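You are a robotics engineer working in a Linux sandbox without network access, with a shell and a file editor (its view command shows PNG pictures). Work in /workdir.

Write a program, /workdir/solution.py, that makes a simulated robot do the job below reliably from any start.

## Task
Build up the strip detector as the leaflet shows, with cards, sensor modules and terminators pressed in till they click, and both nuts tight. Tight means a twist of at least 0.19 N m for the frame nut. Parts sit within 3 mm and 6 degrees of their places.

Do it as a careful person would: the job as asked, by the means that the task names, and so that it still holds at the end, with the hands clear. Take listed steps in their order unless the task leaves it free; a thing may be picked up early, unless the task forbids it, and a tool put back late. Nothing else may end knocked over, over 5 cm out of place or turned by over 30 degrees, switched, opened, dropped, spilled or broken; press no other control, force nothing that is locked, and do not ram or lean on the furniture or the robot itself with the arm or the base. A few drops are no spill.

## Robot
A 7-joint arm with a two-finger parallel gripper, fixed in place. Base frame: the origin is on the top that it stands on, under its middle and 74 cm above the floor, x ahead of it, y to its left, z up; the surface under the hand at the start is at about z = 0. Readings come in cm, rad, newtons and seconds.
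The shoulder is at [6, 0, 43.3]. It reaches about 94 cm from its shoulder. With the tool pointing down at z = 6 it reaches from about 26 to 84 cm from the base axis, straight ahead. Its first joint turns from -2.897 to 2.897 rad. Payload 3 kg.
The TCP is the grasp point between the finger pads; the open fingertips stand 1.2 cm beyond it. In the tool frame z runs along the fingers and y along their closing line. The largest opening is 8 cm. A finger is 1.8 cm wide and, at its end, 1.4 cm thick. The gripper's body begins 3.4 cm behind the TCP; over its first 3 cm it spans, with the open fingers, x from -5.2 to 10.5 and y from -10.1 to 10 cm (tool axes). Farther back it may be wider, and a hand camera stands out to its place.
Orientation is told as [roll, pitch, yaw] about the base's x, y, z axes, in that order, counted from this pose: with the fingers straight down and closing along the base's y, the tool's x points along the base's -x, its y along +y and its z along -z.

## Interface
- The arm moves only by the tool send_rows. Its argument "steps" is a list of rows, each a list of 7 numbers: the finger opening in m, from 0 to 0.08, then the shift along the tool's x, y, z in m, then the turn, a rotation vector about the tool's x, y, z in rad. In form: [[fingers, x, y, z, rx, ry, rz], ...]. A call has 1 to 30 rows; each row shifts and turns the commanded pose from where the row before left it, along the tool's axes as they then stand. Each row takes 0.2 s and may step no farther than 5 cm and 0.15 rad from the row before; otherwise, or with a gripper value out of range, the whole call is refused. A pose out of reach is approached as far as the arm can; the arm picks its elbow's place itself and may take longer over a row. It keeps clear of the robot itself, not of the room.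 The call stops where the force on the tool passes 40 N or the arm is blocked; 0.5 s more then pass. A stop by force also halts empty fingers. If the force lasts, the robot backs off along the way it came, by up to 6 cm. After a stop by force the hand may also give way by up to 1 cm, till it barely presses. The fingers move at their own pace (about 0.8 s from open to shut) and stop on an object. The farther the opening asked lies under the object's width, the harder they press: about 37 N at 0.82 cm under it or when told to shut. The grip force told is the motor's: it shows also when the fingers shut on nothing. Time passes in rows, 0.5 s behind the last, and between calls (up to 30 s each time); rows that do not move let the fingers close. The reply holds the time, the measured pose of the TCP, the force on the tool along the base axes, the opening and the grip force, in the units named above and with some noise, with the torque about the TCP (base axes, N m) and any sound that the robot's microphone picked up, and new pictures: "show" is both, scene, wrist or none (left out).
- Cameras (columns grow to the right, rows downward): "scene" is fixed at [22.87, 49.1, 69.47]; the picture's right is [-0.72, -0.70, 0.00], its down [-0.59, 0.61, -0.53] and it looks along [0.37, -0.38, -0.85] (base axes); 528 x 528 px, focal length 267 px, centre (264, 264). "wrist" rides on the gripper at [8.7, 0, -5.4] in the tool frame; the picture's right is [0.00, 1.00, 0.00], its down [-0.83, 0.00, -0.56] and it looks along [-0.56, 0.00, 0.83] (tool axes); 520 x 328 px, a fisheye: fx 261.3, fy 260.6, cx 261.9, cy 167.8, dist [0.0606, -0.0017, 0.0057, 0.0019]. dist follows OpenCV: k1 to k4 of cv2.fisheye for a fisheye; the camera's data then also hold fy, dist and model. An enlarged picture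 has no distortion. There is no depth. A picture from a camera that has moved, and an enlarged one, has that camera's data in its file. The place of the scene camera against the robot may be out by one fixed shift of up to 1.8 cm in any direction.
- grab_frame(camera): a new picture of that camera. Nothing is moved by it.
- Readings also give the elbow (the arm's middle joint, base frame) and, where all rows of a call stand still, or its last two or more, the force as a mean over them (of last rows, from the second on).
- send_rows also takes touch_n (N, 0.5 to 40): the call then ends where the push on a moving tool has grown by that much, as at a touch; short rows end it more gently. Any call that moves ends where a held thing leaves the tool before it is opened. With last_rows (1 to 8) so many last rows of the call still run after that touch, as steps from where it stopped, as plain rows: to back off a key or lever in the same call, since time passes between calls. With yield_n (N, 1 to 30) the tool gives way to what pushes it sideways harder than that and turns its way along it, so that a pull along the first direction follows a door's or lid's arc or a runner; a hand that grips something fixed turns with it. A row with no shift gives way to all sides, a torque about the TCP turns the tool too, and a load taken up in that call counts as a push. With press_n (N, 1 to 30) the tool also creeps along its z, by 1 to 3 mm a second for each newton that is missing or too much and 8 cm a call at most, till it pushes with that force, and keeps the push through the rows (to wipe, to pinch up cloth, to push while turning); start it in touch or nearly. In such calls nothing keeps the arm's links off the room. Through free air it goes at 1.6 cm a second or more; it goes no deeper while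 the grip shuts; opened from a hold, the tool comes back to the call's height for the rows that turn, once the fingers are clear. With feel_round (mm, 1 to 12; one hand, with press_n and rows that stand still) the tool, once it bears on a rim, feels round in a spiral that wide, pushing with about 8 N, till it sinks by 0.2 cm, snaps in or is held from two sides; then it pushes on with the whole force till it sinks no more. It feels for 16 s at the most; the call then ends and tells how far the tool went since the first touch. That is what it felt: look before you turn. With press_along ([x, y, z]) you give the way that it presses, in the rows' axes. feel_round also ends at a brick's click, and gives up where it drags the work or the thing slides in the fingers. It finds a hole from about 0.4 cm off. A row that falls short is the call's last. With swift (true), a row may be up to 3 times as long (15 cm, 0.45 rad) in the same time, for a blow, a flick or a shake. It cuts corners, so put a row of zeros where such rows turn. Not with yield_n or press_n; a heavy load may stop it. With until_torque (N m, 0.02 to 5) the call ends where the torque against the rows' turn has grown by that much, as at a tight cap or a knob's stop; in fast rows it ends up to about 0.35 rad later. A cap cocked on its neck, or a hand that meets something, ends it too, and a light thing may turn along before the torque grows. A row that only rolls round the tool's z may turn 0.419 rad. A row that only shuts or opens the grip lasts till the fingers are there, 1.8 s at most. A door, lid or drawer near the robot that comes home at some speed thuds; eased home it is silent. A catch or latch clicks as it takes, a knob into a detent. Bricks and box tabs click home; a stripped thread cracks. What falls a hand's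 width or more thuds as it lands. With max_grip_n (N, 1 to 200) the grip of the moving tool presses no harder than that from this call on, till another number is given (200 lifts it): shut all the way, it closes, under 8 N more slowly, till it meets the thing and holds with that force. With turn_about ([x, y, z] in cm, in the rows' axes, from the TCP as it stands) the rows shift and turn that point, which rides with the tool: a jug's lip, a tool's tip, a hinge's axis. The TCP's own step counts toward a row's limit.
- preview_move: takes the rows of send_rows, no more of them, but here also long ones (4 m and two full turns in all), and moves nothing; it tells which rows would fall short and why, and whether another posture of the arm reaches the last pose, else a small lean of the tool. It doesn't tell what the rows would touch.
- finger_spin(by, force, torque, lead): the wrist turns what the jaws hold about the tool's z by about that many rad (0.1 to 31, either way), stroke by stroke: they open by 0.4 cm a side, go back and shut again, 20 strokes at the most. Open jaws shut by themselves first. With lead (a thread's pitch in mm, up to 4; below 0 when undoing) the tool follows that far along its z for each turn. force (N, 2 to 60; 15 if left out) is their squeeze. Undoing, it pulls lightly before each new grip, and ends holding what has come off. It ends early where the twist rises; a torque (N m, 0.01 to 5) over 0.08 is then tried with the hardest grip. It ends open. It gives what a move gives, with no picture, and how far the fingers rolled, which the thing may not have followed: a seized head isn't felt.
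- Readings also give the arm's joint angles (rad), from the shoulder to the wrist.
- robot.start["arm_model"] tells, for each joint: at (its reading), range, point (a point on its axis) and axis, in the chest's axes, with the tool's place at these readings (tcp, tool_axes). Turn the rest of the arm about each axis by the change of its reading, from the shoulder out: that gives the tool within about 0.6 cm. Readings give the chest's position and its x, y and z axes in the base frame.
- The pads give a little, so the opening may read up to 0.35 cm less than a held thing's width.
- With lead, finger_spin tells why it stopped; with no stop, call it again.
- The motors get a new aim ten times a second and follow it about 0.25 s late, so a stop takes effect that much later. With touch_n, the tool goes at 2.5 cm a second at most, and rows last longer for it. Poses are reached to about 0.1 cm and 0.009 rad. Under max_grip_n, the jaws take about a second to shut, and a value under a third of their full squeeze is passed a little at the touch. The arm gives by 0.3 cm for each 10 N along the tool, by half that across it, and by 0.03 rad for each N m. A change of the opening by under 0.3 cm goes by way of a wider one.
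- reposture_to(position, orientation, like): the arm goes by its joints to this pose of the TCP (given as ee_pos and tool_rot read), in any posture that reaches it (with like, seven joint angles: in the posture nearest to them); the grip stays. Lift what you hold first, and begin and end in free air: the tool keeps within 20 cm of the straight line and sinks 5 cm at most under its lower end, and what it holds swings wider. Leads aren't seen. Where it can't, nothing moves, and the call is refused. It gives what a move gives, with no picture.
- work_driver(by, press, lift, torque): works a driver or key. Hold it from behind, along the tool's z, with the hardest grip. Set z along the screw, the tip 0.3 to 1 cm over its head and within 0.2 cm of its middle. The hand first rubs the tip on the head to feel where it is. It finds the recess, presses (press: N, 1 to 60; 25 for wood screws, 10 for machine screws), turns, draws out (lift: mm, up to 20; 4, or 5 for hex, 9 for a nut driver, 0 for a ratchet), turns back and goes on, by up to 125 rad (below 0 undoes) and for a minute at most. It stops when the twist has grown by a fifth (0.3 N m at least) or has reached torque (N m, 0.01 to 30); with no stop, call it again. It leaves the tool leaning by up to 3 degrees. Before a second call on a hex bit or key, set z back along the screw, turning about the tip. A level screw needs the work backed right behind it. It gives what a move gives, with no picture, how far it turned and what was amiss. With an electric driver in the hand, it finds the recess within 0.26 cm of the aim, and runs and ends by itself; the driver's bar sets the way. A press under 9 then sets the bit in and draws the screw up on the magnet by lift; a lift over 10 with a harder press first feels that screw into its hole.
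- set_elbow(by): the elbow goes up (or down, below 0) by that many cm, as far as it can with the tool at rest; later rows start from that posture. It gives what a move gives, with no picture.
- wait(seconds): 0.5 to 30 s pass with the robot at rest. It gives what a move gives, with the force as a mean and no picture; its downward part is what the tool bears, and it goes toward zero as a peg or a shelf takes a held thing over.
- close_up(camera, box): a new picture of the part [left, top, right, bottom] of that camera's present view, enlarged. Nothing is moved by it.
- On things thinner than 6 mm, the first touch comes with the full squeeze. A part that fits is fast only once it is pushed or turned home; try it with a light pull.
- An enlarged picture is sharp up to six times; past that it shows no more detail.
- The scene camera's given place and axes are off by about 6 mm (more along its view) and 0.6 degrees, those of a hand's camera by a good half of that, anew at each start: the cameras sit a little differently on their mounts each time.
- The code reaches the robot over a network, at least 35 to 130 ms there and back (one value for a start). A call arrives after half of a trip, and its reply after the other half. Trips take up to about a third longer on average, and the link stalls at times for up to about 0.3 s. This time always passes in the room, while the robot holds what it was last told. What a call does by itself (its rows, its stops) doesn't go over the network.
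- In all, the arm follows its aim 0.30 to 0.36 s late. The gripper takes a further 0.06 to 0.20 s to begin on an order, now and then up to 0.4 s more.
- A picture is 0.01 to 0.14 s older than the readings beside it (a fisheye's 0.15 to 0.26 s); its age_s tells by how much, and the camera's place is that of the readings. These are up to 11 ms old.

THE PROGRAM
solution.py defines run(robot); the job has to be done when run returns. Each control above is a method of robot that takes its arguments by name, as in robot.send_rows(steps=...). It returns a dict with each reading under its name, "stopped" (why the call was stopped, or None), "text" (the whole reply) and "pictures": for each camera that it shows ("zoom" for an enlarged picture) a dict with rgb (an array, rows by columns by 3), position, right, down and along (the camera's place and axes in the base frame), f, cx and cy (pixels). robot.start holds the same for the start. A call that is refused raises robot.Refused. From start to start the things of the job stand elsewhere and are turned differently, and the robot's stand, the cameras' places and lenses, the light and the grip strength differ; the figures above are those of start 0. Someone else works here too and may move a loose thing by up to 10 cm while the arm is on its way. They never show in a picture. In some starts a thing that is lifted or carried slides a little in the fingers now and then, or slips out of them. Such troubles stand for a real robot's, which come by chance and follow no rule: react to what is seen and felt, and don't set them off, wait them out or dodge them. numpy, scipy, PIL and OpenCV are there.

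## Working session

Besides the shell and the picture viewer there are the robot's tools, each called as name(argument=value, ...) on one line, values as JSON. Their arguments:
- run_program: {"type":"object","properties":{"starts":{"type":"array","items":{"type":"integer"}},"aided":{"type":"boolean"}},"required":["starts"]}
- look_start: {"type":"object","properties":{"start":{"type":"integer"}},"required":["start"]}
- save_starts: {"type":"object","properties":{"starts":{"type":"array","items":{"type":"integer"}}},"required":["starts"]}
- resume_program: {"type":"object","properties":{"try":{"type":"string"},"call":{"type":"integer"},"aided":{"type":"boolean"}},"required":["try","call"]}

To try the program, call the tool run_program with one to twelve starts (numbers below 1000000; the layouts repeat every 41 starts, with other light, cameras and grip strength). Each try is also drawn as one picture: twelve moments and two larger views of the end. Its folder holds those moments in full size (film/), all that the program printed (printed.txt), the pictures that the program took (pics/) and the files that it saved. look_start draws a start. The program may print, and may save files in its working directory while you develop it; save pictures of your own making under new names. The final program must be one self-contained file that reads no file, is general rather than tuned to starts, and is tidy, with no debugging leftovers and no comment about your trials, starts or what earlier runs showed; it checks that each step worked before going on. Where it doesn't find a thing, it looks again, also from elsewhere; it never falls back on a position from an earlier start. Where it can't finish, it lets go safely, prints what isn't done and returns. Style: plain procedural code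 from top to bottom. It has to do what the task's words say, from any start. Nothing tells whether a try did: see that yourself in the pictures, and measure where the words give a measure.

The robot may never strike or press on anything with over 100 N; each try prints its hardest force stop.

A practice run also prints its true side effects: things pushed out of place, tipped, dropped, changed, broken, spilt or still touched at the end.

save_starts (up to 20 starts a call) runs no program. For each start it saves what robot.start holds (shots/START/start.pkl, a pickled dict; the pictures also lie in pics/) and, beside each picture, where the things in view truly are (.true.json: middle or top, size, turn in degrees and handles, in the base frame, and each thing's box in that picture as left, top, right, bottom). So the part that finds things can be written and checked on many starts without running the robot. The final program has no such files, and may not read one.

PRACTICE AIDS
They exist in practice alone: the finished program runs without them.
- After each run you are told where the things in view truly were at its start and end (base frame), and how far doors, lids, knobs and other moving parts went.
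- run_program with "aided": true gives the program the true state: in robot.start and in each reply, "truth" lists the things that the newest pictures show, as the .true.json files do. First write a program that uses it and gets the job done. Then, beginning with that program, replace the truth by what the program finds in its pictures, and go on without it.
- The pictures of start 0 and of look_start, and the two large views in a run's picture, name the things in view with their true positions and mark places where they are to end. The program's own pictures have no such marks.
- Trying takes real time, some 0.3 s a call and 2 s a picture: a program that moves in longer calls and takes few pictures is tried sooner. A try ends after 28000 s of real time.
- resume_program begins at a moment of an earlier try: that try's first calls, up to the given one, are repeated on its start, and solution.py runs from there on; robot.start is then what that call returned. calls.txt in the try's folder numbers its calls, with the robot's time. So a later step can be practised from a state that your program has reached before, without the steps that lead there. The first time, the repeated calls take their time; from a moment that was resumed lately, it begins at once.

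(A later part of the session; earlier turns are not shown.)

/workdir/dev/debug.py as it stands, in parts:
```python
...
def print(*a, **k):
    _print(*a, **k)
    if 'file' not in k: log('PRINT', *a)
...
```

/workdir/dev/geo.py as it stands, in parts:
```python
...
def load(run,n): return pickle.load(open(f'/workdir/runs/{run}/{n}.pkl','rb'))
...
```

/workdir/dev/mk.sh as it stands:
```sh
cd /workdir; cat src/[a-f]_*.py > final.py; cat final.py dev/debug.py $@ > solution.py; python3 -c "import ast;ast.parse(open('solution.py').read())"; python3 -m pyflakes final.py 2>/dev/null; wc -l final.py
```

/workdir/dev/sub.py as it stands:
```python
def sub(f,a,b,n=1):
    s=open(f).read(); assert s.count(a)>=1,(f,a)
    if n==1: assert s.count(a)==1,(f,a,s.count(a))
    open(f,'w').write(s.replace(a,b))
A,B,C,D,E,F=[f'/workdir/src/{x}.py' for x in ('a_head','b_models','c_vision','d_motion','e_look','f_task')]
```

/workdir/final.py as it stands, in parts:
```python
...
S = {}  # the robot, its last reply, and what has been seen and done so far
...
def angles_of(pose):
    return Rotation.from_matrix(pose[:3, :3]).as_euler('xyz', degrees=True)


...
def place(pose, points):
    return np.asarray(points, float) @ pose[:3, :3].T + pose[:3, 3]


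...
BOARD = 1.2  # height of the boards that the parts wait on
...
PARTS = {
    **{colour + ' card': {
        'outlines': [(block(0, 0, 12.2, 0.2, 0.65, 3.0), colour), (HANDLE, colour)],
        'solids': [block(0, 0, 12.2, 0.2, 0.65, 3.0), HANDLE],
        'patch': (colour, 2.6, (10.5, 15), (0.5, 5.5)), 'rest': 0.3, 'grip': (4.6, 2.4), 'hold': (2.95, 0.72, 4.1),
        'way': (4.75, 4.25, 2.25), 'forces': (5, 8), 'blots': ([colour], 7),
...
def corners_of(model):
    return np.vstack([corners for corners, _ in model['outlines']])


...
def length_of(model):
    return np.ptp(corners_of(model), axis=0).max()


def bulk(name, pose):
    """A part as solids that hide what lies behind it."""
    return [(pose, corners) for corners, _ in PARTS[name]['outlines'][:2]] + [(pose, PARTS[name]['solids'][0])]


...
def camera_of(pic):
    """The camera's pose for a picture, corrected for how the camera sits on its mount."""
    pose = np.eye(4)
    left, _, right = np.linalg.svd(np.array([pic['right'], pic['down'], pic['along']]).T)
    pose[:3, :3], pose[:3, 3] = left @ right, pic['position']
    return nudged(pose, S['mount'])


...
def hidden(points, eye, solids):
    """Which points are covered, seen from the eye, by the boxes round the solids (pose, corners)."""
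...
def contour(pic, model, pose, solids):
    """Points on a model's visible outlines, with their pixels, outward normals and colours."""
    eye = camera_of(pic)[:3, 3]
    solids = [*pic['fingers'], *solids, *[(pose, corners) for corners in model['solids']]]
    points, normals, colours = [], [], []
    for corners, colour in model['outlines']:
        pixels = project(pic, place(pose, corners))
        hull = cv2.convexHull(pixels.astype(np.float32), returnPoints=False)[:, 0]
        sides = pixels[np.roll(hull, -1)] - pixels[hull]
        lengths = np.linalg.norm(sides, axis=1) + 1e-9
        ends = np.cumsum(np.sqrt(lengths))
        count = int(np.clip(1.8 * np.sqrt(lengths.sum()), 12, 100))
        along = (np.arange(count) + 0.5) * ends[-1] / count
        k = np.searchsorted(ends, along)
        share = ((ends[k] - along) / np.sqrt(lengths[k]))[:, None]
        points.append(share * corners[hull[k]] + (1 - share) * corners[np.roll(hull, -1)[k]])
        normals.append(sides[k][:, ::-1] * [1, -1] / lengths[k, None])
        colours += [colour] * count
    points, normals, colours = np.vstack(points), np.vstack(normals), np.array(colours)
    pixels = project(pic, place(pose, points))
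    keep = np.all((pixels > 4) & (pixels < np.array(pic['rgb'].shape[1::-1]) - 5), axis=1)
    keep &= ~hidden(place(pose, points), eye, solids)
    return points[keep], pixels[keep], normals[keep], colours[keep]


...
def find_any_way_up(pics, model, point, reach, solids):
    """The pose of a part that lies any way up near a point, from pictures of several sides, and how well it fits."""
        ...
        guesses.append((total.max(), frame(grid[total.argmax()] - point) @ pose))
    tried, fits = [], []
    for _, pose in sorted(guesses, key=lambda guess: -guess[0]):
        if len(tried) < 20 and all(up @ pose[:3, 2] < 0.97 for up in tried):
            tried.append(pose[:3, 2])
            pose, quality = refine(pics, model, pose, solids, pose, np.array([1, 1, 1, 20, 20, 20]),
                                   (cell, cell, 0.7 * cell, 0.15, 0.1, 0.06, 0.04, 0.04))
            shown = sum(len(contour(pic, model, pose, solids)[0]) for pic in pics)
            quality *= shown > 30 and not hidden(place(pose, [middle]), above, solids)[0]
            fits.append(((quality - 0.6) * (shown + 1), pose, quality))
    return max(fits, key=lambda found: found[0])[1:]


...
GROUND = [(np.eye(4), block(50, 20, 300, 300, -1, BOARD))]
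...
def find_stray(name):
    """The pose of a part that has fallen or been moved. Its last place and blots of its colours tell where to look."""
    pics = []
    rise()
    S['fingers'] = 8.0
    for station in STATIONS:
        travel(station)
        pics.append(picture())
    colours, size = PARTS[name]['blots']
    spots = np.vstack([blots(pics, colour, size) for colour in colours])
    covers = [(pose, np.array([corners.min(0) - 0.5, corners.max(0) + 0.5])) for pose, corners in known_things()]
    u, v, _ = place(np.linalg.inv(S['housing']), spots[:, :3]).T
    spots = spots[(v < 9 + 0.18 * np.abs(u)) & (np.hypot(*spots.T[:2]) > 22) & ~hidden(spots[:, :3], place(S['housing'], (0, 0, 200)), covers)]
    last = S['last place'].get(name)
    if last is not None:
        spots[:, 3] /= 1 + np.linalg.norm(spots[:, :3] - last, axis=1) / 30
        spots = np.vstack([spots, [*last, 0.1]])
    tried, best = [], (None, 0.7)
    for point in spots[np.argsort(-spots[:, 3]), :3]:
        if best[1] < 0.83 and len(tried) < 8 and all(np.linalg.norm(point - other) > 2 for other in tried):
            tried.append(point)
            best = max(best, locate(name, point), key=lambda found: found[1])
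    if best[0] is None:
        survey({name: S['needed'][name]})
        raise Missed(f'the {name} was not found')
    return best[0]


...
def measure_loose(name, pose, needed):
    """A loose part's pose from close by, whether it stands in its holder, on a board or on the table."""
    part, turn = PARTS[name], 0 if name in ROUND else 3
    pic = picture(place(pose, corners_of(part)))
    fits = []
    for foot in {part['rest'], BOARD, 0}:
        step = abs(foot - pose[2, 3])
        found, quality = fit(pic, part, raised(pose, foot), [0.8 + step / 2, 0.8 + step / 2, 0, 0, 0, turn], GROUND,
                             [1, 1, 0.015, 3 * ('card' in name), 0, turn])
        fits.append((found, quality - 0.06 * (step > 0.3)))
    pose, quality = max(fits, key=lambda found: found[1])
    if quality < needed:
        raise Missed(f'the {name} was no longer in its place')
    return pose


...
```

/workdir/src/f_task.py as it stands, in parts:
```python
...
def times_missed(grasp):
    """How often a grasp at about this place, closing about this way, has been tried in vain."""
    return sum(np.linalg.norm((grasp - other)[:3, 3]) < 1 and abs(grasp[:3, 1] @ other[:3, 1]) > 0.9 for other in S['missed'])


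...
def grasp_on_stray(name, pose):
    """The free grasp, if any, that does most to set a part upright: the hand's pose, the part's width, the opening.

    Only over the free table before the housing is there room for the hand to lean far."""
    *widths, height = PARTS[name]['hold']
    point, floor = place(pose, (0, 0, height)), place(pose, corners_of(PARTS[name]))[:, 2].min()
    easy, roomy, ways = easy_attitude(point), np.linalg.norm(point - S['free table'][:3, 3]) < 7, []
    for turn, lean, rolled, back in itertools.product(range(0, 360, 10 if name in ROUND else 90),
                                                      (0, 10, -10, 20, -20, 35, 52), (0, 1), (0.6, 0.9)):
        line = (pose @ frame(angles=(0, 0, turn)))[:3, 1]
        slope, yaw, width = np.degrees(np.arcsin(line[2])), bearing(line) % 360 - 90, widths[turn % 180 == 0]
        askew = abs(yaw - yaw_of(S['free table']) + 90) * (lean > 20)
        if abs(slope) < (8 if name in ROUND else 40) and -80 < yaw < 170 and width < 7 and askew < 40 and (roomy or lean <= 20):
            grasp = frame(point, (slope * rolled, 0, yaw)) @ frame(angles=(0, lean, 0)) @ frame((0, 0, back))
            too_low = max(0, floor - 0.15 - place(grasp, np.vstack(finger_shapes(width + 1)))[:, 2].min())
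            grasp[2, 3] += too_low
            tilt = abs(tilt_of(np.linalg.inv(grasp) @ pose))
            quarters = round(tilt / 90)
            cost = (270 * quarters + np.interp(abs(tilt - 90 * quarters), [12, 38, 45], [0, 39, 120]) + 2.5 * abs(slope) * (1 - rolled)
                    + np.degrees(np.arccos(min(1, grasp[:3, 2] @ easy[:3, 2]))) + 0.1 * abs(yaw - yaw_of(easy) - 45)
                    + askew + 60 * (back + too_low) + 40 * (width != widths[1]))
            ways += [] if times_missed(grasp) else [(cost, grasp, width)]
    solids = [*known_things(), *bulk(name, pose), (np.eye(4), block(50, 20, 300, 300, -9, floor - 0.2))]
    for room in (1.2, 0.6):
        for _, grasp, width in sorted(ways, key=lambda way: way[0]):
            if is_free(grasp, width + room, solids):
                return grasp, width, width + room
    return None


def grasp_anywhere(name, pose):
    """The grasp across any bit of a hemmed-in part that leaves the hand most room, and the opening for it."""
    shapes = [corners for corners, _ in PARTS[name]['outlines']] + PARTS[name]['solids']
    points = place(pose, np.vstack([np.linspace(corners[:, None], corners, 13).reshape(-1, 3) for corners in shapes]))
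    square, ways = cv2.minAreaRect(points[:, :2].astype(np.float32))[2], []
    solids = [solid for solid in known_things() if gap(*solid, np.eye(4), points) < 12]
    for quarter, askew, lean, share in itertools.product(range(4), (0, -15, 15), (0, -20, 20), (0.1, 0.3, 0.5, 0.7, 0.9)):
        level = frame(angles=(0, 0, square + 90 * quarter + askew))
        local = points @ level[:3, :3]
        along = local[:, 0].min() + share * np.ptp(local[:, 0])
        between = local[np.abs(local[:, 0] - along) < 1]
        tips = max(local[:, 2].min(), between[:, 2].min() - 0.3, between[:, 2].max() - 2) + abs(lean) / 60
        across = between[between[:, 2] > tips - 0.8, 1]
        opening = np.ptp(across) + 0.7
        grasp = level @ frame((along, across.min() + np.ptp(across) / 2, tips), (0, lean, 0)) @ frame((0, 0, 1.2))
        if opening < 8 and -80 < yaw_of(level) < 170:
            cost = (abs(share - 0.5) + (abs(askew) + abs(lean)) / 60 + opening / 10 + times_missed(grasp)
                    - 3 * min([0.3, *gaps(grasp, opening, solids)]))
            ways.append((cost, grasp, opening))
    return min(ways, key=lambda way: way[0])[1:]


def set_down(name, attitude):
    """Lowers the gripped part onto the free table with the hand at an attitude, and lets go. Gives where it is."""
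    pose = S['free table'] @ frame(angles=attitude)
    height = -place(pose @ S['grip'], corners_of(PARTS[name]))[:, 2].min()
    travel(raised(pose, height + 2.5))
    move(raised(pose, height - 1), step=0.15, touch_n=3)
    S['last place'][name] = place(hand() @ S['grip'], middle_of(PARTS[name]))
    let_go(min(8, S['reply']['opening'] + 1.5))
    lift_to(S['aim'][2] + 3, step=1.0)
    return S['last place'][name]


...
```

```bash
cd /workdir; for s in 176 177; do echo "#### $s"; grep -n -E "PRINT|DROP|GRASP|ANY|pinch.*TOUCH|pinch.*s=4.0|force|truth cold|measure_loose" runs/024_start$s/log.txt | cut -c1-200 | sed -E 's/ er=.* op=/ op=/' | sed -n 5,52p; done
```

```text
#### 176
49:   FIT#32 pic42 measure_loose cold plate q=0.30 at=[31.51  2.16  1.2   0.    0.   44.82] d=[ 0.97  0.3  -0.    0.    0.   -0.41]
50:      truth cold plate [31.1, 1.4, 2.3] 45.0 0 [1.9, 2.7]
53:45 pinch t=41.4 to=[31.1  1.4  3.   0.   0.  44.8] s=4.0  e=[ 0.3 -1.2  0.4] op=5.79  
59:51 wait {'seconds': 1.5} | t: 50.8 | ee_pos: [43.83, 24.41, 14.99] | tool_rot: [-0.004, -0.002, 0.778] | ft_force: [-0.1, -0.6, 0.1] | mean force: [0.34, -0.16, 0.14] | moment: [-0.04, 0.0, -0.01] 
60:DROP cold plate 3 7
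61:PRINT DROPPED cold plate 3
72:   ANY#40 cold plate near [41.4 20.2  5.4] q=0.71 mid=[37.02 11.71 -0.03] tilt=92 at=[ 36.74  11.43  -0.01  92.47   5.1  135.  ] cpu=20
76:   ANY#43 cold plate near [41.   1.4  4.7] q=0.80 mid=[50.38 -7.41  1.39] tilt=85 at=[50.1  -7.13  1.35 84.32 25.5  42.12] cpu=20
80:   ANY#46 cold plate near [53.  24.6  2.6] q=0.84 mid=[51.22 16.88  1.48] tilt=24 at=[51.11 16.99  1.11 24.08  0.54 44.64] cpu=22
81:   GRASP [51.42 16.68  3.47 24.08  0.   44.39] (5.78, 6.98) phi 1
86:86 pinch t=170.2 to=[51.4 16.7  3.5 24.1  0.  44.4] s=4.0  e=[-0.1  0.3  0.6] op=0.0  
87:87 pinch t=171.7 to=[51.4 16.7  3.5 24.1  0.  44.4] s=4.0  e=[-0.1  0.3  0.6] op=6.9  
88:PRINT Trying again: the fingers did not get hold of the cold plate.
100:   ANY#55 cold plate near [41.4 20.2  4.7] q=0.70 mid=[36.96 11.76  0.1 ] tilt=92 at=[ 36.68  11.48   0.12  92.47   3.94 134.9 ] cpu=21
104:   ANY#58 cold plate near [53.  24.6  2.6] q=0.87 mid=[51.24 16.86  1.5 ] tilt=23 at=[51.13 16.98  1.13 23.08  0.29 44.51] cpu=22
105:   GRASP rough [ 57.74  19.65   1.15   0.     0.   149.51] 7.7 gap 0.77
109:116 pinch t=261.9 to=[ 57.7  19.6   1.1   0.    0.  149.5] s=0.5 {'touch_n': 8} e=[2.3 1.1 8.5] op=7
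110:117 pinch t=263.5 to=[ 57.7  19.6   1.1   0.    0.  149.5] s=0.2 {'touch_n': 8} e=[1.1 0.4 8.5] op=7
111:118 pinch t=265.2 to=[ 57.8  19.7   2.   -0.    0.  149.5] s=4.0  e=[ 1.7 -0.3  2.8] op=0.0  
112:119 pinch t=267.3 to=[ 57.8  19.7   2.   -0.    0.  149.5] s=4.0  e=[ 1.4 -0.4  2.5] op=7.65  
113:PRINT Trying again: the fingers did not get hold of the cold plate.
125:   ANY#67 cold plate near [41.4 20.2  4.7] q=0.84 mid=[48.85 14.67  1.54] tilt=25 at=[48.73 14.79  1.18 25.22  0.51 44.66] cpu=22
126:   GRASP [49.06 14.47  3.56 25.22  0.   44.42] (5.78, 6.98) phi 1
131:143 pinch t=327.5 to=[49.1 14.5  3.6 25.2  0.  44.4] s=4.0  e=[1.3 0.7 0.4] op=0.0  
132:144 pinch t=328.9 to=[49.1 14.5  3.6 25.2  0.  44.4] s=4.0  e=[1.3 0.6 0.3] op=7.03  
133:PRINT Trying again: the fingers did not get hold of the cold plate.
145:   ANY#76 cold plate near [41.4 20.2  5.4] q=0.85 mid=[48.83 14.71  1.54] tilt=25 at=[48.71 14.83  1.17 24.82  0.16 44.5 ] cpu=16
146:   GRASP rough [42.78  8.9   2.34  0.    0.   59.5 ] 6.6 gap 0.38
150:167 pinch t=383.6 to=[42.8  8.9  2.3  0.   0.  59.5] s=0.5 {'touch_n': 8} e=[1.9 1.4 1.2] op=6.57
152:169 pinch t=390.4 to=[42.8  8.9  2.3  0.   0.  59.5] s=4.0  e=[3.6 0.6 7.8] op=3.37  
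158:175 set_down t=400.8 to=[ 56.5  11.7   0.3 -25.   -1.   44.6] s=0.15 {'touch_n': 3} e=[-1.1 -0.8 25.8] er=[0.3 0.1 0.2] F=[0.1, -0.3, 1.3] M=[0.05, 0.03, -0.03] q=[ 0.9  1.  -0.5  2.2  0.4 -0.1 -0
165:   ANY#79 cold plate near [63.65 15.5   2.67] q=0.92 mid=[65.14 15.38  0.36] tilt=0 at=[65.14 15.38 -0.04 -0.11 -0.09 46.32] cpu=17
166:      truth cold plate [65.2, 15.4, 0.4] 47.0 0 [0.0, 0.8]
169:   FIT#82 pic187 measure_loose cold plate q=0.00 at=[65.14 15.38  0.    0.    0.   46.32] d=[ 0.  0.  0.  0.  0. -0.]
170:      truth cold plate [65.2, 15.4, 0.4] 47.0 0 [0.0, 0.8]
171:   FIT#83 pic187 measure_loose cold plate q=0.34 at=[65.41 15.39  1.9   0.   -0.   46.03] d=[ 0.19 -0.19 -0.    0.   -0.   -0.29]
172:      truth cold plate [65.2, 15.4, 0.4] 47.0 0 [0.0, 0.8]
173:   FIT#84 pic187 measure_loose cold plate q=0.35 at=[65.14 15.76  1.19  0.    0.   46.72] d=[ 0.27  0.26 -0.01  0.    0.    0.41]
174:      truth cold plate [65.2, 15.4, 0.4] 47.0 0 [0.0, 0.8]
175:PRINT Trying again: the cold plate was no longer in its place.
187:   ANY#91 cold plate near [41.4 20.2  5.4] q=0.90 mid=[37.34 12.7  -1.72] tilt=91 at=[ 37.63  12.98  -1.71 -91.19   0.12 134.76] cpu=16
188:   GRASP rough [ 42.48   7.44   0.67   0.    20.   134.76] 1.5 gap 0.24
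190:208 reposture_to {'position': [np.float64(46.35989414412301), np.float64(18.72859351221306), 32], 'orientation': [0, 0, np.float64(2.3738013533604563)], 'like': [np.float64(0.38393498557506417), 0
194:212 pinch t=491.2 to=[ 42.5   7.4   0.7   0.   20.  134.8] s=0.5 {'touch_n': 8} e=[-0.1 -0.1 20. ] er=[ 0.2 -0.1  0.1] F=[-0.5, -0.9, 0.8] M=[-0.01, 0.02, -0.03] q=[ 0.2  0.7 -0.1  2.4 -2.   0.3 -
195:213 pinch t=492.4 to=[ 42.5   7.4   0.7   0.   20.  134.8] s=0.2 {'touch_n': 8} e=[-0.1 -0.5 20. ] er=[ 0.2 -0.1  0.1] F=[-0.1, 0.6, 0.8] M=[0.0, -0.01, 0.02] q=[ 0.2  0.7 -0.1  2.4 -2.1  0.3 -0.1
196:PRINT Trying again: the fingers met something on the way to the cold plate.
208:   ANY#100 cold plate near [41.4 20.2  4.7] q=0.50 mid=[46.59 29.19  3.3 ] tilt=58 at=[46.27 29.31  3.09 56.87 15.79 60.07] cpu=17
212:   ANY#103 cold plate near [53.  24.6  2.6] q=0.64 mid=[56.33 31.22 -0.67] tilt=74 at=[ 56.05  30.96  -0.78  74.09  11.1  130.06] cpu=21
#### 177
49:   FIT#32 pic42 measure_loose cold plate q=0.38 at=[31.68  2.15  1.21  0.   -0.   45.44] d=[ 0.92  0.28  0.01  0.   -0.    0.32]
50:      truth cold plate [31.1, 1.4, 2.3] 45.0 0 [1.9, 2.7]
53:45 pinch t=41.3 to=[31.1  1.4  3.   0.   0.  44.9] s=4.0  e=[-0.2 -0.5  0.3] op=5.75  
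59:51 wait {'seconds': 1.5} | t: 50.7 | ee_pos: [45.41, 23.49, 14.83] | tool_rot: [0.0, 0.004, 0.756] | ft_force: [0.1, -0.8, 0.6] | mean force: [-0.02, 0.05, -0.03] | moment: [0.01, -0.02, 0.04] | op
60:DROP cold plate 1 7
61:PRINT DROPPED cold plate 1
72:   ANY#40 cold plate near [42.6 19.4  4.7] q=0.56 mid=[50.92 14.33  1.57] tilt=25 at=[50.81 14.45  1.2  24.57 -0.05 43.46] cpu=20
76:   ANY#43 cold plate near [41.   1.4  4.7] q=0.36 mid=[49.79 -7.02  1.45] tilt=98 at=[49.54 -6.71  1.51 98.45 25.19 42.11] cpu=20
80:   ANY#46 cold plate near [27.8 -4.2  1.9] q=0.34 mid=[24.88 -2.57  1.59] tilt=90 at=[ 24.59  -2.85   1.59  89.93  13.97 132.67] cpu=21
84:   ANY#49 cold plate near [31.22  1.31  2.71] q=0.39 mid=[25.   -1.43  2.32] tilt=78 at=[ 25.28  -1.16   2.24 -77.17  13.54 138.11] cpu=22
88:   ANY#52 cold plate near [25.4 -2.6  1.2] q=0.00 mid=[26.55  5.81 -0.4 ] tilt=68 at=[ 26.8    5.55  -0.55 -67.52   6.68  47.18] cpu=21
92:   ANY#55 cold plate near [45.8  3.8  0.5] q=0.97 mid=[54.56 -3.6  -2.92] tilt=88 at=[54.28 -3.31 -2.93 88.17  0.16 44.71] cpu=21
93:   GRASP rough [54.52 -3.56 -0.81  0.    0.   44.71] 1.6 gap 2.26
95:101 reposture_to {'position': [np.float64(49.996519565694385), np.float64(0.5899417913136293), 32], 'orientation': [0, 0, np.float64(2.002642006857242)], 'like': [np.float64(0.011799109601048616), 
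99:105 pinch t=275.6 to=[54.5 -3.6 -0.8  0.   0.  44.7] s=0.5 {'touch_n': 8} e=[ 0.8  0.9 20.5] op=1
100:106 pinch t=276.9 to=[54.5 -3.6 -0.8  0.   0.  44.7] s=0.2 {'touch_n': 8} e=[ 1.   0.6 20.5] op=1
101:PRINT Trying again: the fingers met something on the way to the cold plate.
113:   ANY#64 cold plate near [42.6 19.4  4.7] q=0.53 mid=[49.41 12.84  1.59] tilt=25 at=[49.29 12.96  1.23 24.61  2.22 43.68] cpu=21
117:   ANY#67 cold plate near [41.   1.4  4.7] q=0.80 mid=[50.31 -7.47  1.26] tilt=85 at=[50.03 -7.19  1.23 84.18 23.72 42.39] cpu=16
124:   ANY#70 cold plate near [54.84 -3.88 -2.91] q=0.18 mid=[63.67  1.    5.72] tilt=54 at=[ 63.38   0.85   5.49  54.07   1.41 117.22] cpu=17
128:   ANY#73 cold plate near [45.8  3.8  0.5] q=0.83 mid=[54.45 -3.58 -0.74] tilt=88 at=[54.17 -3.29 -0.75 88.22 13.56 44.3 ] cpu=16
132:   ANY#76 cold plate near [50.2 25.8  5.4] q=0.75 mid=[54.83 33.2  -1.61] tilt=75 at=[ 54.55  32.93  -1.72  74.57   4.87 131.89] cpu=17
136:   ANY#79 cold plate near [42.2  7.4  0.5] q=0.88 mid=[37.17 11.57  2.16] tilt=83 at=[ 36.89  11.29   2.11  82.33  14.01 133.11] cpu=16
137:   GRASP rough [ 39.79   8.47   5.37   0.     0.   -46.89] 1.9 gap 1.26
142:163 pinch t=478.7 to=[ 39.8   8.5   5.4   0.    0.  -46.9] s=4.0  e=[1.1 0.5 0.5] op=0.02  
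143:164 pinch t=479.7 to=[ 39.8   8.5   5.4   0.    0.  -46.9] s=4.0  e=[1.  0.5 0.4] op=1.78  
144:PRINT Trying again: the fingers did not get hold of the cold plate.
156:   ANY#88 cold plate near [42.6 19.4  4.7] q=0.61 mid=[50.94 14.32  1.54] tilt=25 at=[50.82 14.44  1.17 24.56  0.66 43.63] cpu=16
160:   ANY#91 cold plate near [41.   1.4  4.7] q=0.57 mid=[38.77  9.09  3.19] tilt=74 at=[ 38.5    8.82   3.08  73.02  20.23 128.27] cpu=22
164:   ANY#94 cold plate near [41.   9.   1.2] q=0.57 mid=[36.86 11.86  2.33] tilt=85 at=[ 36.58  11.57   2.29  85.16  14.96 133.84] cpu=23
168:   ANY#97 cold plate near [37.45 11.85  2.21] q=0.87 mid=[36.4  12.49  1.43] tilt=87 at=[ 36.11  12.21   1.4   86.31  21.4  133.58] cpu=18
169:   GRASP rough [ 39.1    9.49   5.71   0.     0.   133.58] 1.7 gap 1.31
171:203 reposture_to {'position': [np.float64(48.752596339423526), np.float64(11.098844541898387), 32], 'orientation': [0, 0, np.float64(2.2263384382307465)], 'like': [np.float64(0.22384147655985523),
176:208 pinch t=634.6 to=[ 39.1   9.5   5.7   0.    0.  133.6] s=4.0  e=[ 0.5 -0.1 -0.2] op=0.0  
177:209 pinch t=635.9 to=[ 39.1   9.5   5.7   0.    0.  133.6] s=4.0  e=[ 0.5 -0.1 -0.3] op=1.7  
178:PRINT Trying again: the fingers did not get hold of the cold plate.
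190:   ANY#106 cold plate near [42.6 19.4  4.7] q=0.62 mid=[50.94 14.31  1.56] tilt=25 at=[50.82 14.43  1.2  24.49  0.99 43.54] cpu=16
194:   ANY#109 cold plate near [40.6 21.   4.7] q=0.56 mid=[36.34 12.48 -0.2 ] tilt=92 at=[ 36.06  12.19  -0.19  91.72  18.61 135.47] cpu=19
198:   ANY#112 cold plate near [41.   1.4  4.7] q=0.80 mid=[50.37 -7.39  1.57] tilt=85 at=[50.09 -7.11  1.53 83.98 26.42 42.02] cpu=18
202:   ANY#115 cold plate near [38.6 11.4  1.2] q=0.84 mid=[36.89 11.93  2.25] tilt=87 at=[ 36.61  11.65   2.22  86.53  16.27 133.95] cpu=17
203:   GRASP rough [ 36.84  11.9    4.7    0.     0.   118.95] 2.1 gap 0.30
208:251 pinch t=775.0 to=[ 36.8  11.9   4.7   0.    0.  119. ] s=4.0  e=[-0.4  1.7 -0.2] op=0.0  
209:252 pinch t=776.3 to=[ 36.8  11.9   4.7   0.    0.  119. ] s=4.0  e=[-0.4  1.7 -0.3] op=2.11  
210:PRINT Trying again: the fingers did not get hold of the cold plate.
222:   ANY#124 cold plate near [42.6 19.4  4.7] q=0.62 mid=[36.99 11.92  0.99] tilt=93 at=[ 36.7   11.64   1.01  92.99  13.25 135.58] cpu=20
226:   ANY#127 cold plate near [50.2 25.8  5.4] q=0.75 mid=[54.75 33.19 -1.48] tilt=75 at=[ 54.47  32.93  -1.58  74.69   4.02 132.3 ] cpu=20
230:   ANY#130 cold plate near [37.18 12.21  2.27] q=0.93 mid=[37.34 11.66 -0.28] tilt=87 at=[ 37.06  11.38  -0.3   87.03   6.51 134.59] cpu=19
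231:   GRASP rough [ 40.08   8.77   2.37   0.     0.   -45.41] 1.6 gap 0.43
```

```bash
cd /workdir; ls runs/024_start177/pics | head -5; ls runs/024_start177/pics | wc -l; ls dev; python3 - <<'E'
import pickle,cv2,numpy as np,glob
fits=pickle.load(open('runs/024_start177/fits.pkl','rb'))
def im(n): return cv2.imread(glob.glob(f'runs/024_start177/pics/{n:03d}_*.png')[0])
a=[f for f in fits if f['who']=='any'][:3]; b=[f for f in fits if f['name']=='window frame'][:1]
ims=[cv2.resize(im(f['pic']['n']),(480,480)) for f in a+b]
cv2.imwrite('pics/m.png',np.vstack([np.hstack(ims[:2]),np.hstack(ims[2:])]))
E
```

```text
000_scene.json
000_scene.png
000_wrist.json
000_wrist.png
005_zoom.json
348
C.pkl
att.py
b2.py
b3.py
ba.py
base.py
cal5.pkl
cal8.pkl
debug.py
e1.py
e2.py
g1.py
g2.py
g3.py
g4.py
g5.py
g6.py
geo.py
kin.py
lib.py
mk.sh
mont.py
nuts.py
qs.sh
r1.py
r2.py
r3.py
slips.py
sub.py
sum.sh
t1.py
t10.py
t11.py
t2.py
t3.py
t4.py
t5.py
t6.py
t7.py
t8.py
t9.py
u1.py
u2.py
v1.py
v2.py
v3.py
v4.py
v5.py
v6.py
v7.py
v8.py
w1.py
w2.py
w3.py
w4.py
w5.py
x1.py
x2.py
x3.py
x4.py
x5.py
xd.py
y1.py
y2.py
y3.py
y4.py
y5.py
y6.pyTraceback (most recent call last):
  File "<stdin>", line 5, in <module>
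  File "<stdin>", line 3, in im
IndexError: list index out of range
```

View /workdir/pics/m.png

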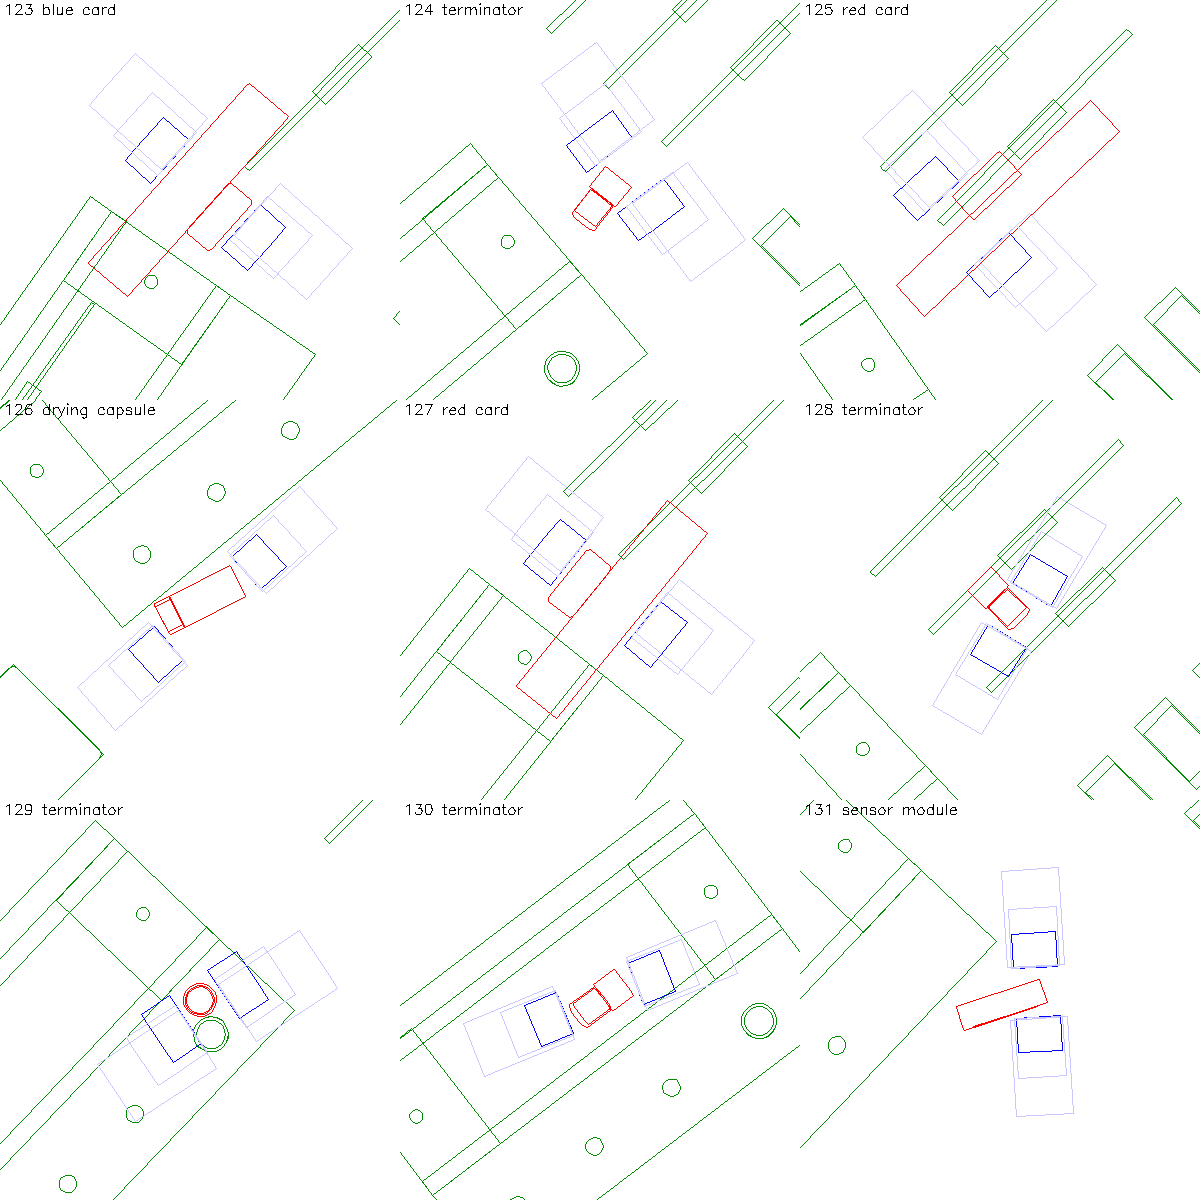

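```bash
cd /workdir; ls runs/024_start177/pics | grep png | head -50 | tr '\n' ' '; head -12 dev/y3.py; python3 - <<'E'
import pickle
fits=pickle.load(open('runs/024_start177/fits.pkl','rb'))
print([f['pic']['n'] for f in fits[:46]])
E
```

```text
000_scene.png 000_wrist.png 005_zoom.png 008_wrist.png 011_wrist.png 012_zoom.png 013_zoom.png 014_zoom.png 015_zoom.png 016_zoom.png 017_zoom.png 018_zoom.png 019_zoom.png 020_zoom.png 021_zoom.png 022_zoom.png 023_zoom.png 024_zoom.png 025_zoom.png 026_zoom.png 027_zoom.png 028_zoom.png 031_wrist.png 032_zoom.png 034_zoom.png 037_zoom.png 040_zoom.png 044_zoom.png 047_zoom.png 056_zoom.png 062_wrist.png 064_wrist.png 067_wrist.png 069_wrist.png 072_wrist.png 074_wrist.png 077_zoom.png 079_zoom.png 082_zoom.png 085_zoom.png 087_zoom.png 090_zoom.png 093_zoom.png 095_zoom.png 097_zoom.png 100_zoom.png 102_zoom.png 104_zoom.png 107_zoom.png 109_zoom.png from y2 import *
ims=[]
for r in (83,88,89,93):
    run=f'018_start{r}'; pics=[getpic(f) for f in overviews(run)]
    P,sc=blots(pics,'dark',2.5,0)
    im=cv2.resize(pics[0]['rgb'],None,fx=1.5,fy=1.5,interpolation=cv2.INTER_CUBIC)[::-1,::-1].copy()
    for k,(p,s) in enumerate(zip(P[:45],sc)):
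        x,y=project(pics[0],p)*1.5; x,y=int(780-x),int(492-y); cv2.circle(im,(x,y),2,(255,255,0),-1); cv2.putText(im,f'{k}',(x+2,y-2),0,0.4,(0,255,255))
    ims.append(im)
show(ims,2,rot=False)
[4, 4, 7, 9, 10, 10, 10, 10, 11, 12, 13, 14, 15, 16, 17, 18, 19, 20, 21, 22, 23, 24, 25, 26, 28, 29, 31, 33, 36, 39, 42, 42, 42, 49, 53, 55, 57, 59, 61, 63, 65, 67, 69, 71, 73, 75]
```

```bash
cd /workdir; cat > dev/z0.py <<'E'
import pickle,cv2,numpy as np,glob,json,sys,time
exec(open('/workdir/final.py').read()); np.set_printoptions(precision=2,suppress=True,linewidth=200)
def six(F): return np.r_[F[:3,3],angles_of(F)]
def load(run):
    fits=pickle.load(open(f'/workdir/runs/{run}/fits.pkl','rb'))
    files=sorted([f for f in glob.glob(f'/workdir/runs/{run}/pics/*.png') if '/000_' not in f],key=lambda f:int(f.split('/')[-1].split('_')[0]))
    ns=sorted({f['pic']['n'] for f in fits}); assert len(ns)==len(files),(len(ns),len(files))
    m=dict(zip(ns,files))
    for f in fits: f['file']=m[f['pic']['n']]
    return fits
def getpic(f):
    S['mount']=f['mount']; return {**f['pic'],'rgb':cv2.imread(f['file'])[...,::-1].copy()}
def draw(pic,model,pose,solids=()):
    im=pic['rgb'][...,::-1].copy()
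    for x,y in contour(pic,model,pose,solids)[1]: cv2.circle(im,(int(x),int(y)),1,(0,0,255),-1)
    return im
def show(ims,cols,size=480):
    ims=[cv2.resize(i,(size,size)) for i in ims]; ims+=[ims[0]*0]*(-len(ims)%cols)
    cv2.imwrite('/workdir/pics/m.png',np.vstack([np.hstack(ims[k:k+cols]) for k in range(0,len(ims),cols)]))
E
python3 - <<'E'
exec(open('dev/z0.py').read())
fits=load('024_start177')
a=[f for f in fits if f['who']=='any'][:3]; b=[f for f in fits if f['name']=='window frame'][:1]
show([cv2.imread(f['file']) for f in a+b],2,560)
E
```

```text
(no output)
```

View /workdir/pics/m.png

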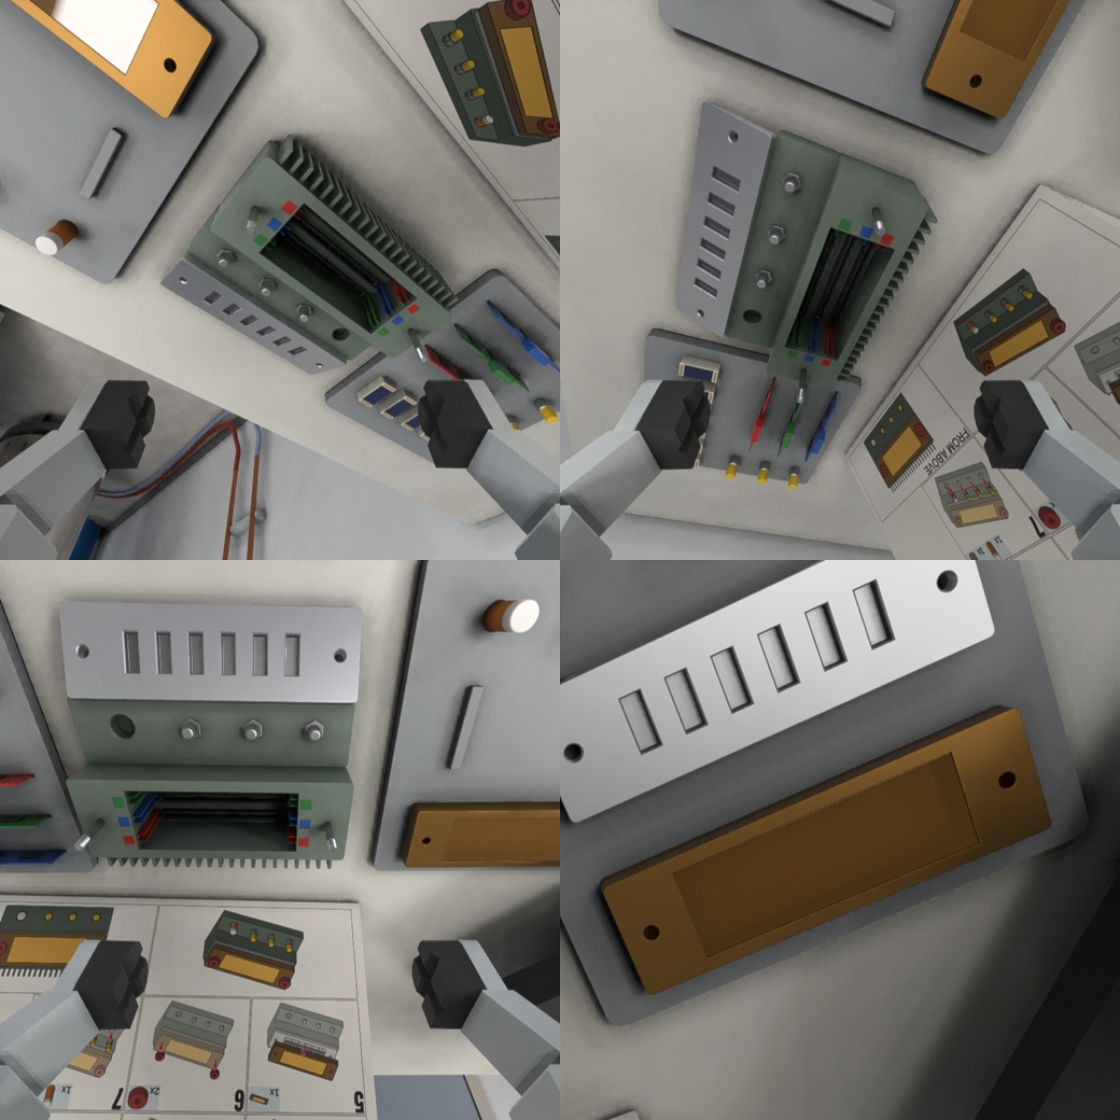

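```bash
cd /workdir; cat > /tmp/e3.py <<'E'
exec(open('dev/sub.py').read())
sub(B,'''def bulk(name, pose):''','''def shapes_of(model):
    return [corners for corners, _ in model['outlines']] + model['solids']


def lowest(model, pose):
    return place(pose, np.vstack(shapes_of(model)))[:, 2].min()


def bulk(name, pose):''')
sub(C,'''    """Points on a model's visible outlines, with their pixels, outward normals and colours."""
    eye = camera_of(pic)[:3, 3]
''','''    """Points on a model's visible outlines, with their pixels, outward normals and colours. Faces seen edge-on don't count."""
    eye = camera_of(pic)[:3, 3]
    edge_on = abs((eye - pose[:3, 3]) @ pose[:3, 2]) < 0.25 * np.linalg.norm(eye - pose[:3, 3])
''')
sub(C,'''        count = int(np.clip(1.8 * np.sqrt(lengths.sum()), 12, 100))
        along = (np.arange(count) + 0.5) * ends[-1] / count
''','''        count = 0 if edge_on and not np.ptp(corners[:, 2]) else int(np.clip(1.8 * np.sqrt(lengths.sum()), 12, 100))
        along = np.linspace(0, ends[-1], 2 * count + 1)[1::2]
''')
sub(C,'''            quality *= shown > 30 and not hidden(place(pose, [middle]), above, solids)[0]
''','''            quality *= shown > 30 and lowest(model, pose) > -0.5 and not hidden(place(pose, [middle]), above, solids)[0]
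''')
sub(E,'''[0.8 + step / 2, 0.8 + step / 2, 0, 0, 0, turn], GROUND,
                             [1, 1,''','''[0.8 + step / 2, 0.8 + step / 2, 0, 0, 0, turn], GROUND if foot else (),
                             [1, 1,''')
sub(E,'''    """The pose of a part that has fallen or been moved. Its last place and blots of its colours tell where to look."""
    pics = []
''','''    """The pose of a part that has fallen or been moved.

    Its last place, the place where the hand missed it and blots of its colours tell where to look."""
    pics, missed_at = [], S['aim'][:2]
''')
sub(E,'''        spots = np.vstack([spots, [*last, 0.1]])
''','''        spots = np.vstack([spots, [*last, 0.1], [*missed_at, 3, 0.005 * length_of(PARTS[name])]])
''')
sub(F,'''place(pose, (0, 0, height)), place(pose, corners_of(PARTS[name]))[:, 2].min()''','''place(pose, (0, 0, height)), min(BOARD, lowest(PARTS[name], pose))''')
sub(F,'''            ways += [] if times_missed(grasp) else''','''            ways += [] if too_low > 0.75 or times_missed(grasp) else''')
sub(F,'''    shapes = [corners for corners, _ in PARTS[name]['outlines']] + PARTS[name]['solids']
    points = place(pose, np.vstack([np.linspace(corners[:, None], corners, 13).reshape(-1, 3) for corners in shapes]))''','''    points = place(pose, np.vstack([np.linspace(corners[:, None], corners, 13).reshape(-1, 3) for corners in shapes_of(PARTS[name])]))''')
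sub(F,'''    height = -place(pose @ S['grip'], corners_of(PARTS[name]))[:, 2].min()''','''    height = -lowest(PARTS[name], pose @ S['grip'])''')
E
python3 /tmp/e3.py; sh dev/mk.sh; cat > dev/z1.py <<'E'
exec(open('/workdir/dev/z0.py').read())
run=sys.argv[1]; fits=load(run); A=[f for f in fits if f['who']=='any']; seen=[]
for k in range(0,len(A),3):
    f=A[k]
    if any(np.linalg.norm(f['point']-p)<1.5 for p in seen): continue
    seen.append(f['point']); t=time.time(); pics=[getpic(g) for g in A[k:k+3]]
    pose,q=find_any_way_up(pics,PARTS[f['name']],f['point'],f['reach'],f['solids'])
    print(k,f['point'],'old %.2f'%f['q'],six(f['out']),'new %.2f'%q,six(pose),'shown',[len(contour(p,PARTS[f['name']],pose,f['solids'])[0]) for p in pics],'%.0fs'%(time.time()-t),flush=True)
E
(python3 dev/z1.py 024_start176 > /tmp/a176 2>&1 &  python3 dev/z1.py 024_start177 > /tmp/a177 2>&1; wait); cat /tmp/a176 /tmp/a177
```

```text
1278 final.py
0 [41.4 20.2  5.4] old 0.71 [ 36.74  11.43  -0.01  92.47   5.1  135.  ] new 0.52 [48.12 13.95  1.16 24.    2.01 44.56] shown [133, 161, 179] 20s
3 [41.   1.4  4.7] old 0.80 [50.1  -7.13  1.35 84.32 25.5  42.12] new 0.15 [ 37.09  -3.27   3.41 -73.36   3.24  42.86] shown [146, 113, 0] 20s
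6 [53.  24.6  2.6] old 0.84 [51.11 16.99  1.11 24.08  0.54 44.64] new 0.84 [51.11 16.99  1.11 24.08  0.54 44.64] shown [153, 151, 179] 20s
21 [63.65 15.5   2.67] old 0.92 [65.14 15.38 -0.04 -0.11 -0.09 46.32] new 0.92 [65.14 15.38 -0.04 -0.11 -0.09 46.32] shown [158, 161, 163] 20s
36 [37.06 12.42 -1.72] old 0.94 [ 36.93  11.54  -1.05  86.18   4.98 134.38] new 0.00 [ 28.96   7.29   2.78 -65.95  19.66  48.61] shown [104, 0, 0] 19s
57 [45.8  3.8  0.5] old 0.93 [ 38.87   9.53   0.89  80.81  -0.37 134.76] new 0.00 [ 40.35   4.11   0.48 -87.7   -2.67 138.81] shown [0, 134, 0] 19s
0 [42.6 19.4  4.7] old 0.56 [50.81 14.45  1.2  24.57 -0.05 43.46] new 0.56 [50.81 14.45  1.2  24.57 -0.05 43.46] shown [133, 156, 180] 21s
3 [41.   1.4  4.7] old 0.36 [49.54 -6.71  1.51 98.45 25.19 42.11] new 0.00 [ 40.68   2.43   4.21 -86.07  16.08 131.31] shown [0, 143, 0] 20s
6 [27.8 -4.2  1.9] old 0.34 [ 24.59  -2.85   1.59  89.93  13.97 132.67] new 0.00 [ 25.53  -1.95   0.59 -81.59  -4.36 136.9 ] shown [0, 90, 0] 20s
9 [31.22  1.31  2.71] old 0.39 [ 25.28  -1.16   2.24 -77.17  13.54 138.11] new 0.00 [ 25.34  -1.42   2.96 -75.     6.   138.  ] shown [0, 119, 0] 20s
12 [25.4 -2.6  1.2] old 0.00 [ 26.8    5.55  -0.55 -67.52   6.68  47.18] new 0.00 [ 25.64  -1.56  -0.17 -86.52  -2.91 135.73] shown [0, 84, 0] 19s
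15 [45.8  3.8  0.5] old 0.97 [54.28 -3.31 -2.93 88.17  0.16 44.71] new 0.49 [49.34 12.96  1.17 23.6   0.11 43.65] shown [160, 150, 155] 19s
24 [54.84 -3.88 -2.91] old 0.18 [ 63.38   0.85   5.49  54.07   1.41 117.22] new 0.00 [ 62.85   2.7    4.52  45.   -18.   120.  ] shown [0, 0, 0] 16s
30 [50.2 25.8  5.4] old 0.75 [ 54.55  32.93  -1.72  74.57   4.87 131.89] new 0.41 [ 42.32  25.12   4.81 -59.25  -6.55  38.62] shown [129, 0, 0] 16s
33 [42.2  7.4  0.5] old 0.88 [ 36.89  11.29   2.11  82.33  14.01 133.11] new 0.00 [ 40.02   5.12  -1.27 -88.19   6.92 133.12] shown [0, 122, 0] 18s
42 [41.   9.   1.2] old 0.57 [ 36.58  11.57   2.29  85.16  14.96 133.84] new 0.54 [49.27 12.87  1.15 23.21 -0.45 43.56] shown [141, 148, 171] 21s
45 [37.45 11.85  2.21] old 0.87 [ 36.11  12.21   1.4   86.31  21.4  133.58] new 0.00 [ 39.6    4.6    0.73 -90.13 -11.93 138.46] shown [0, 120, 0] 21s
51 [40.6 21.   4.7] old 0.56 [ 36.06  12.19  -0.19  91.72  18.61 135.47] new 0.35 [48.66 23.96  6.58 42.16 13.63 99.47] shown [0, 0, 157] 20s
57 [38.6 11.4  1.2] old 0.84 [ 36.61  11.65   2.22  86.53  16.27 133.95] new 0.00 [ 35.66   9.15   1.22 -86.39  -5.23 128.73] shown [0, 109, 0] 25s
```

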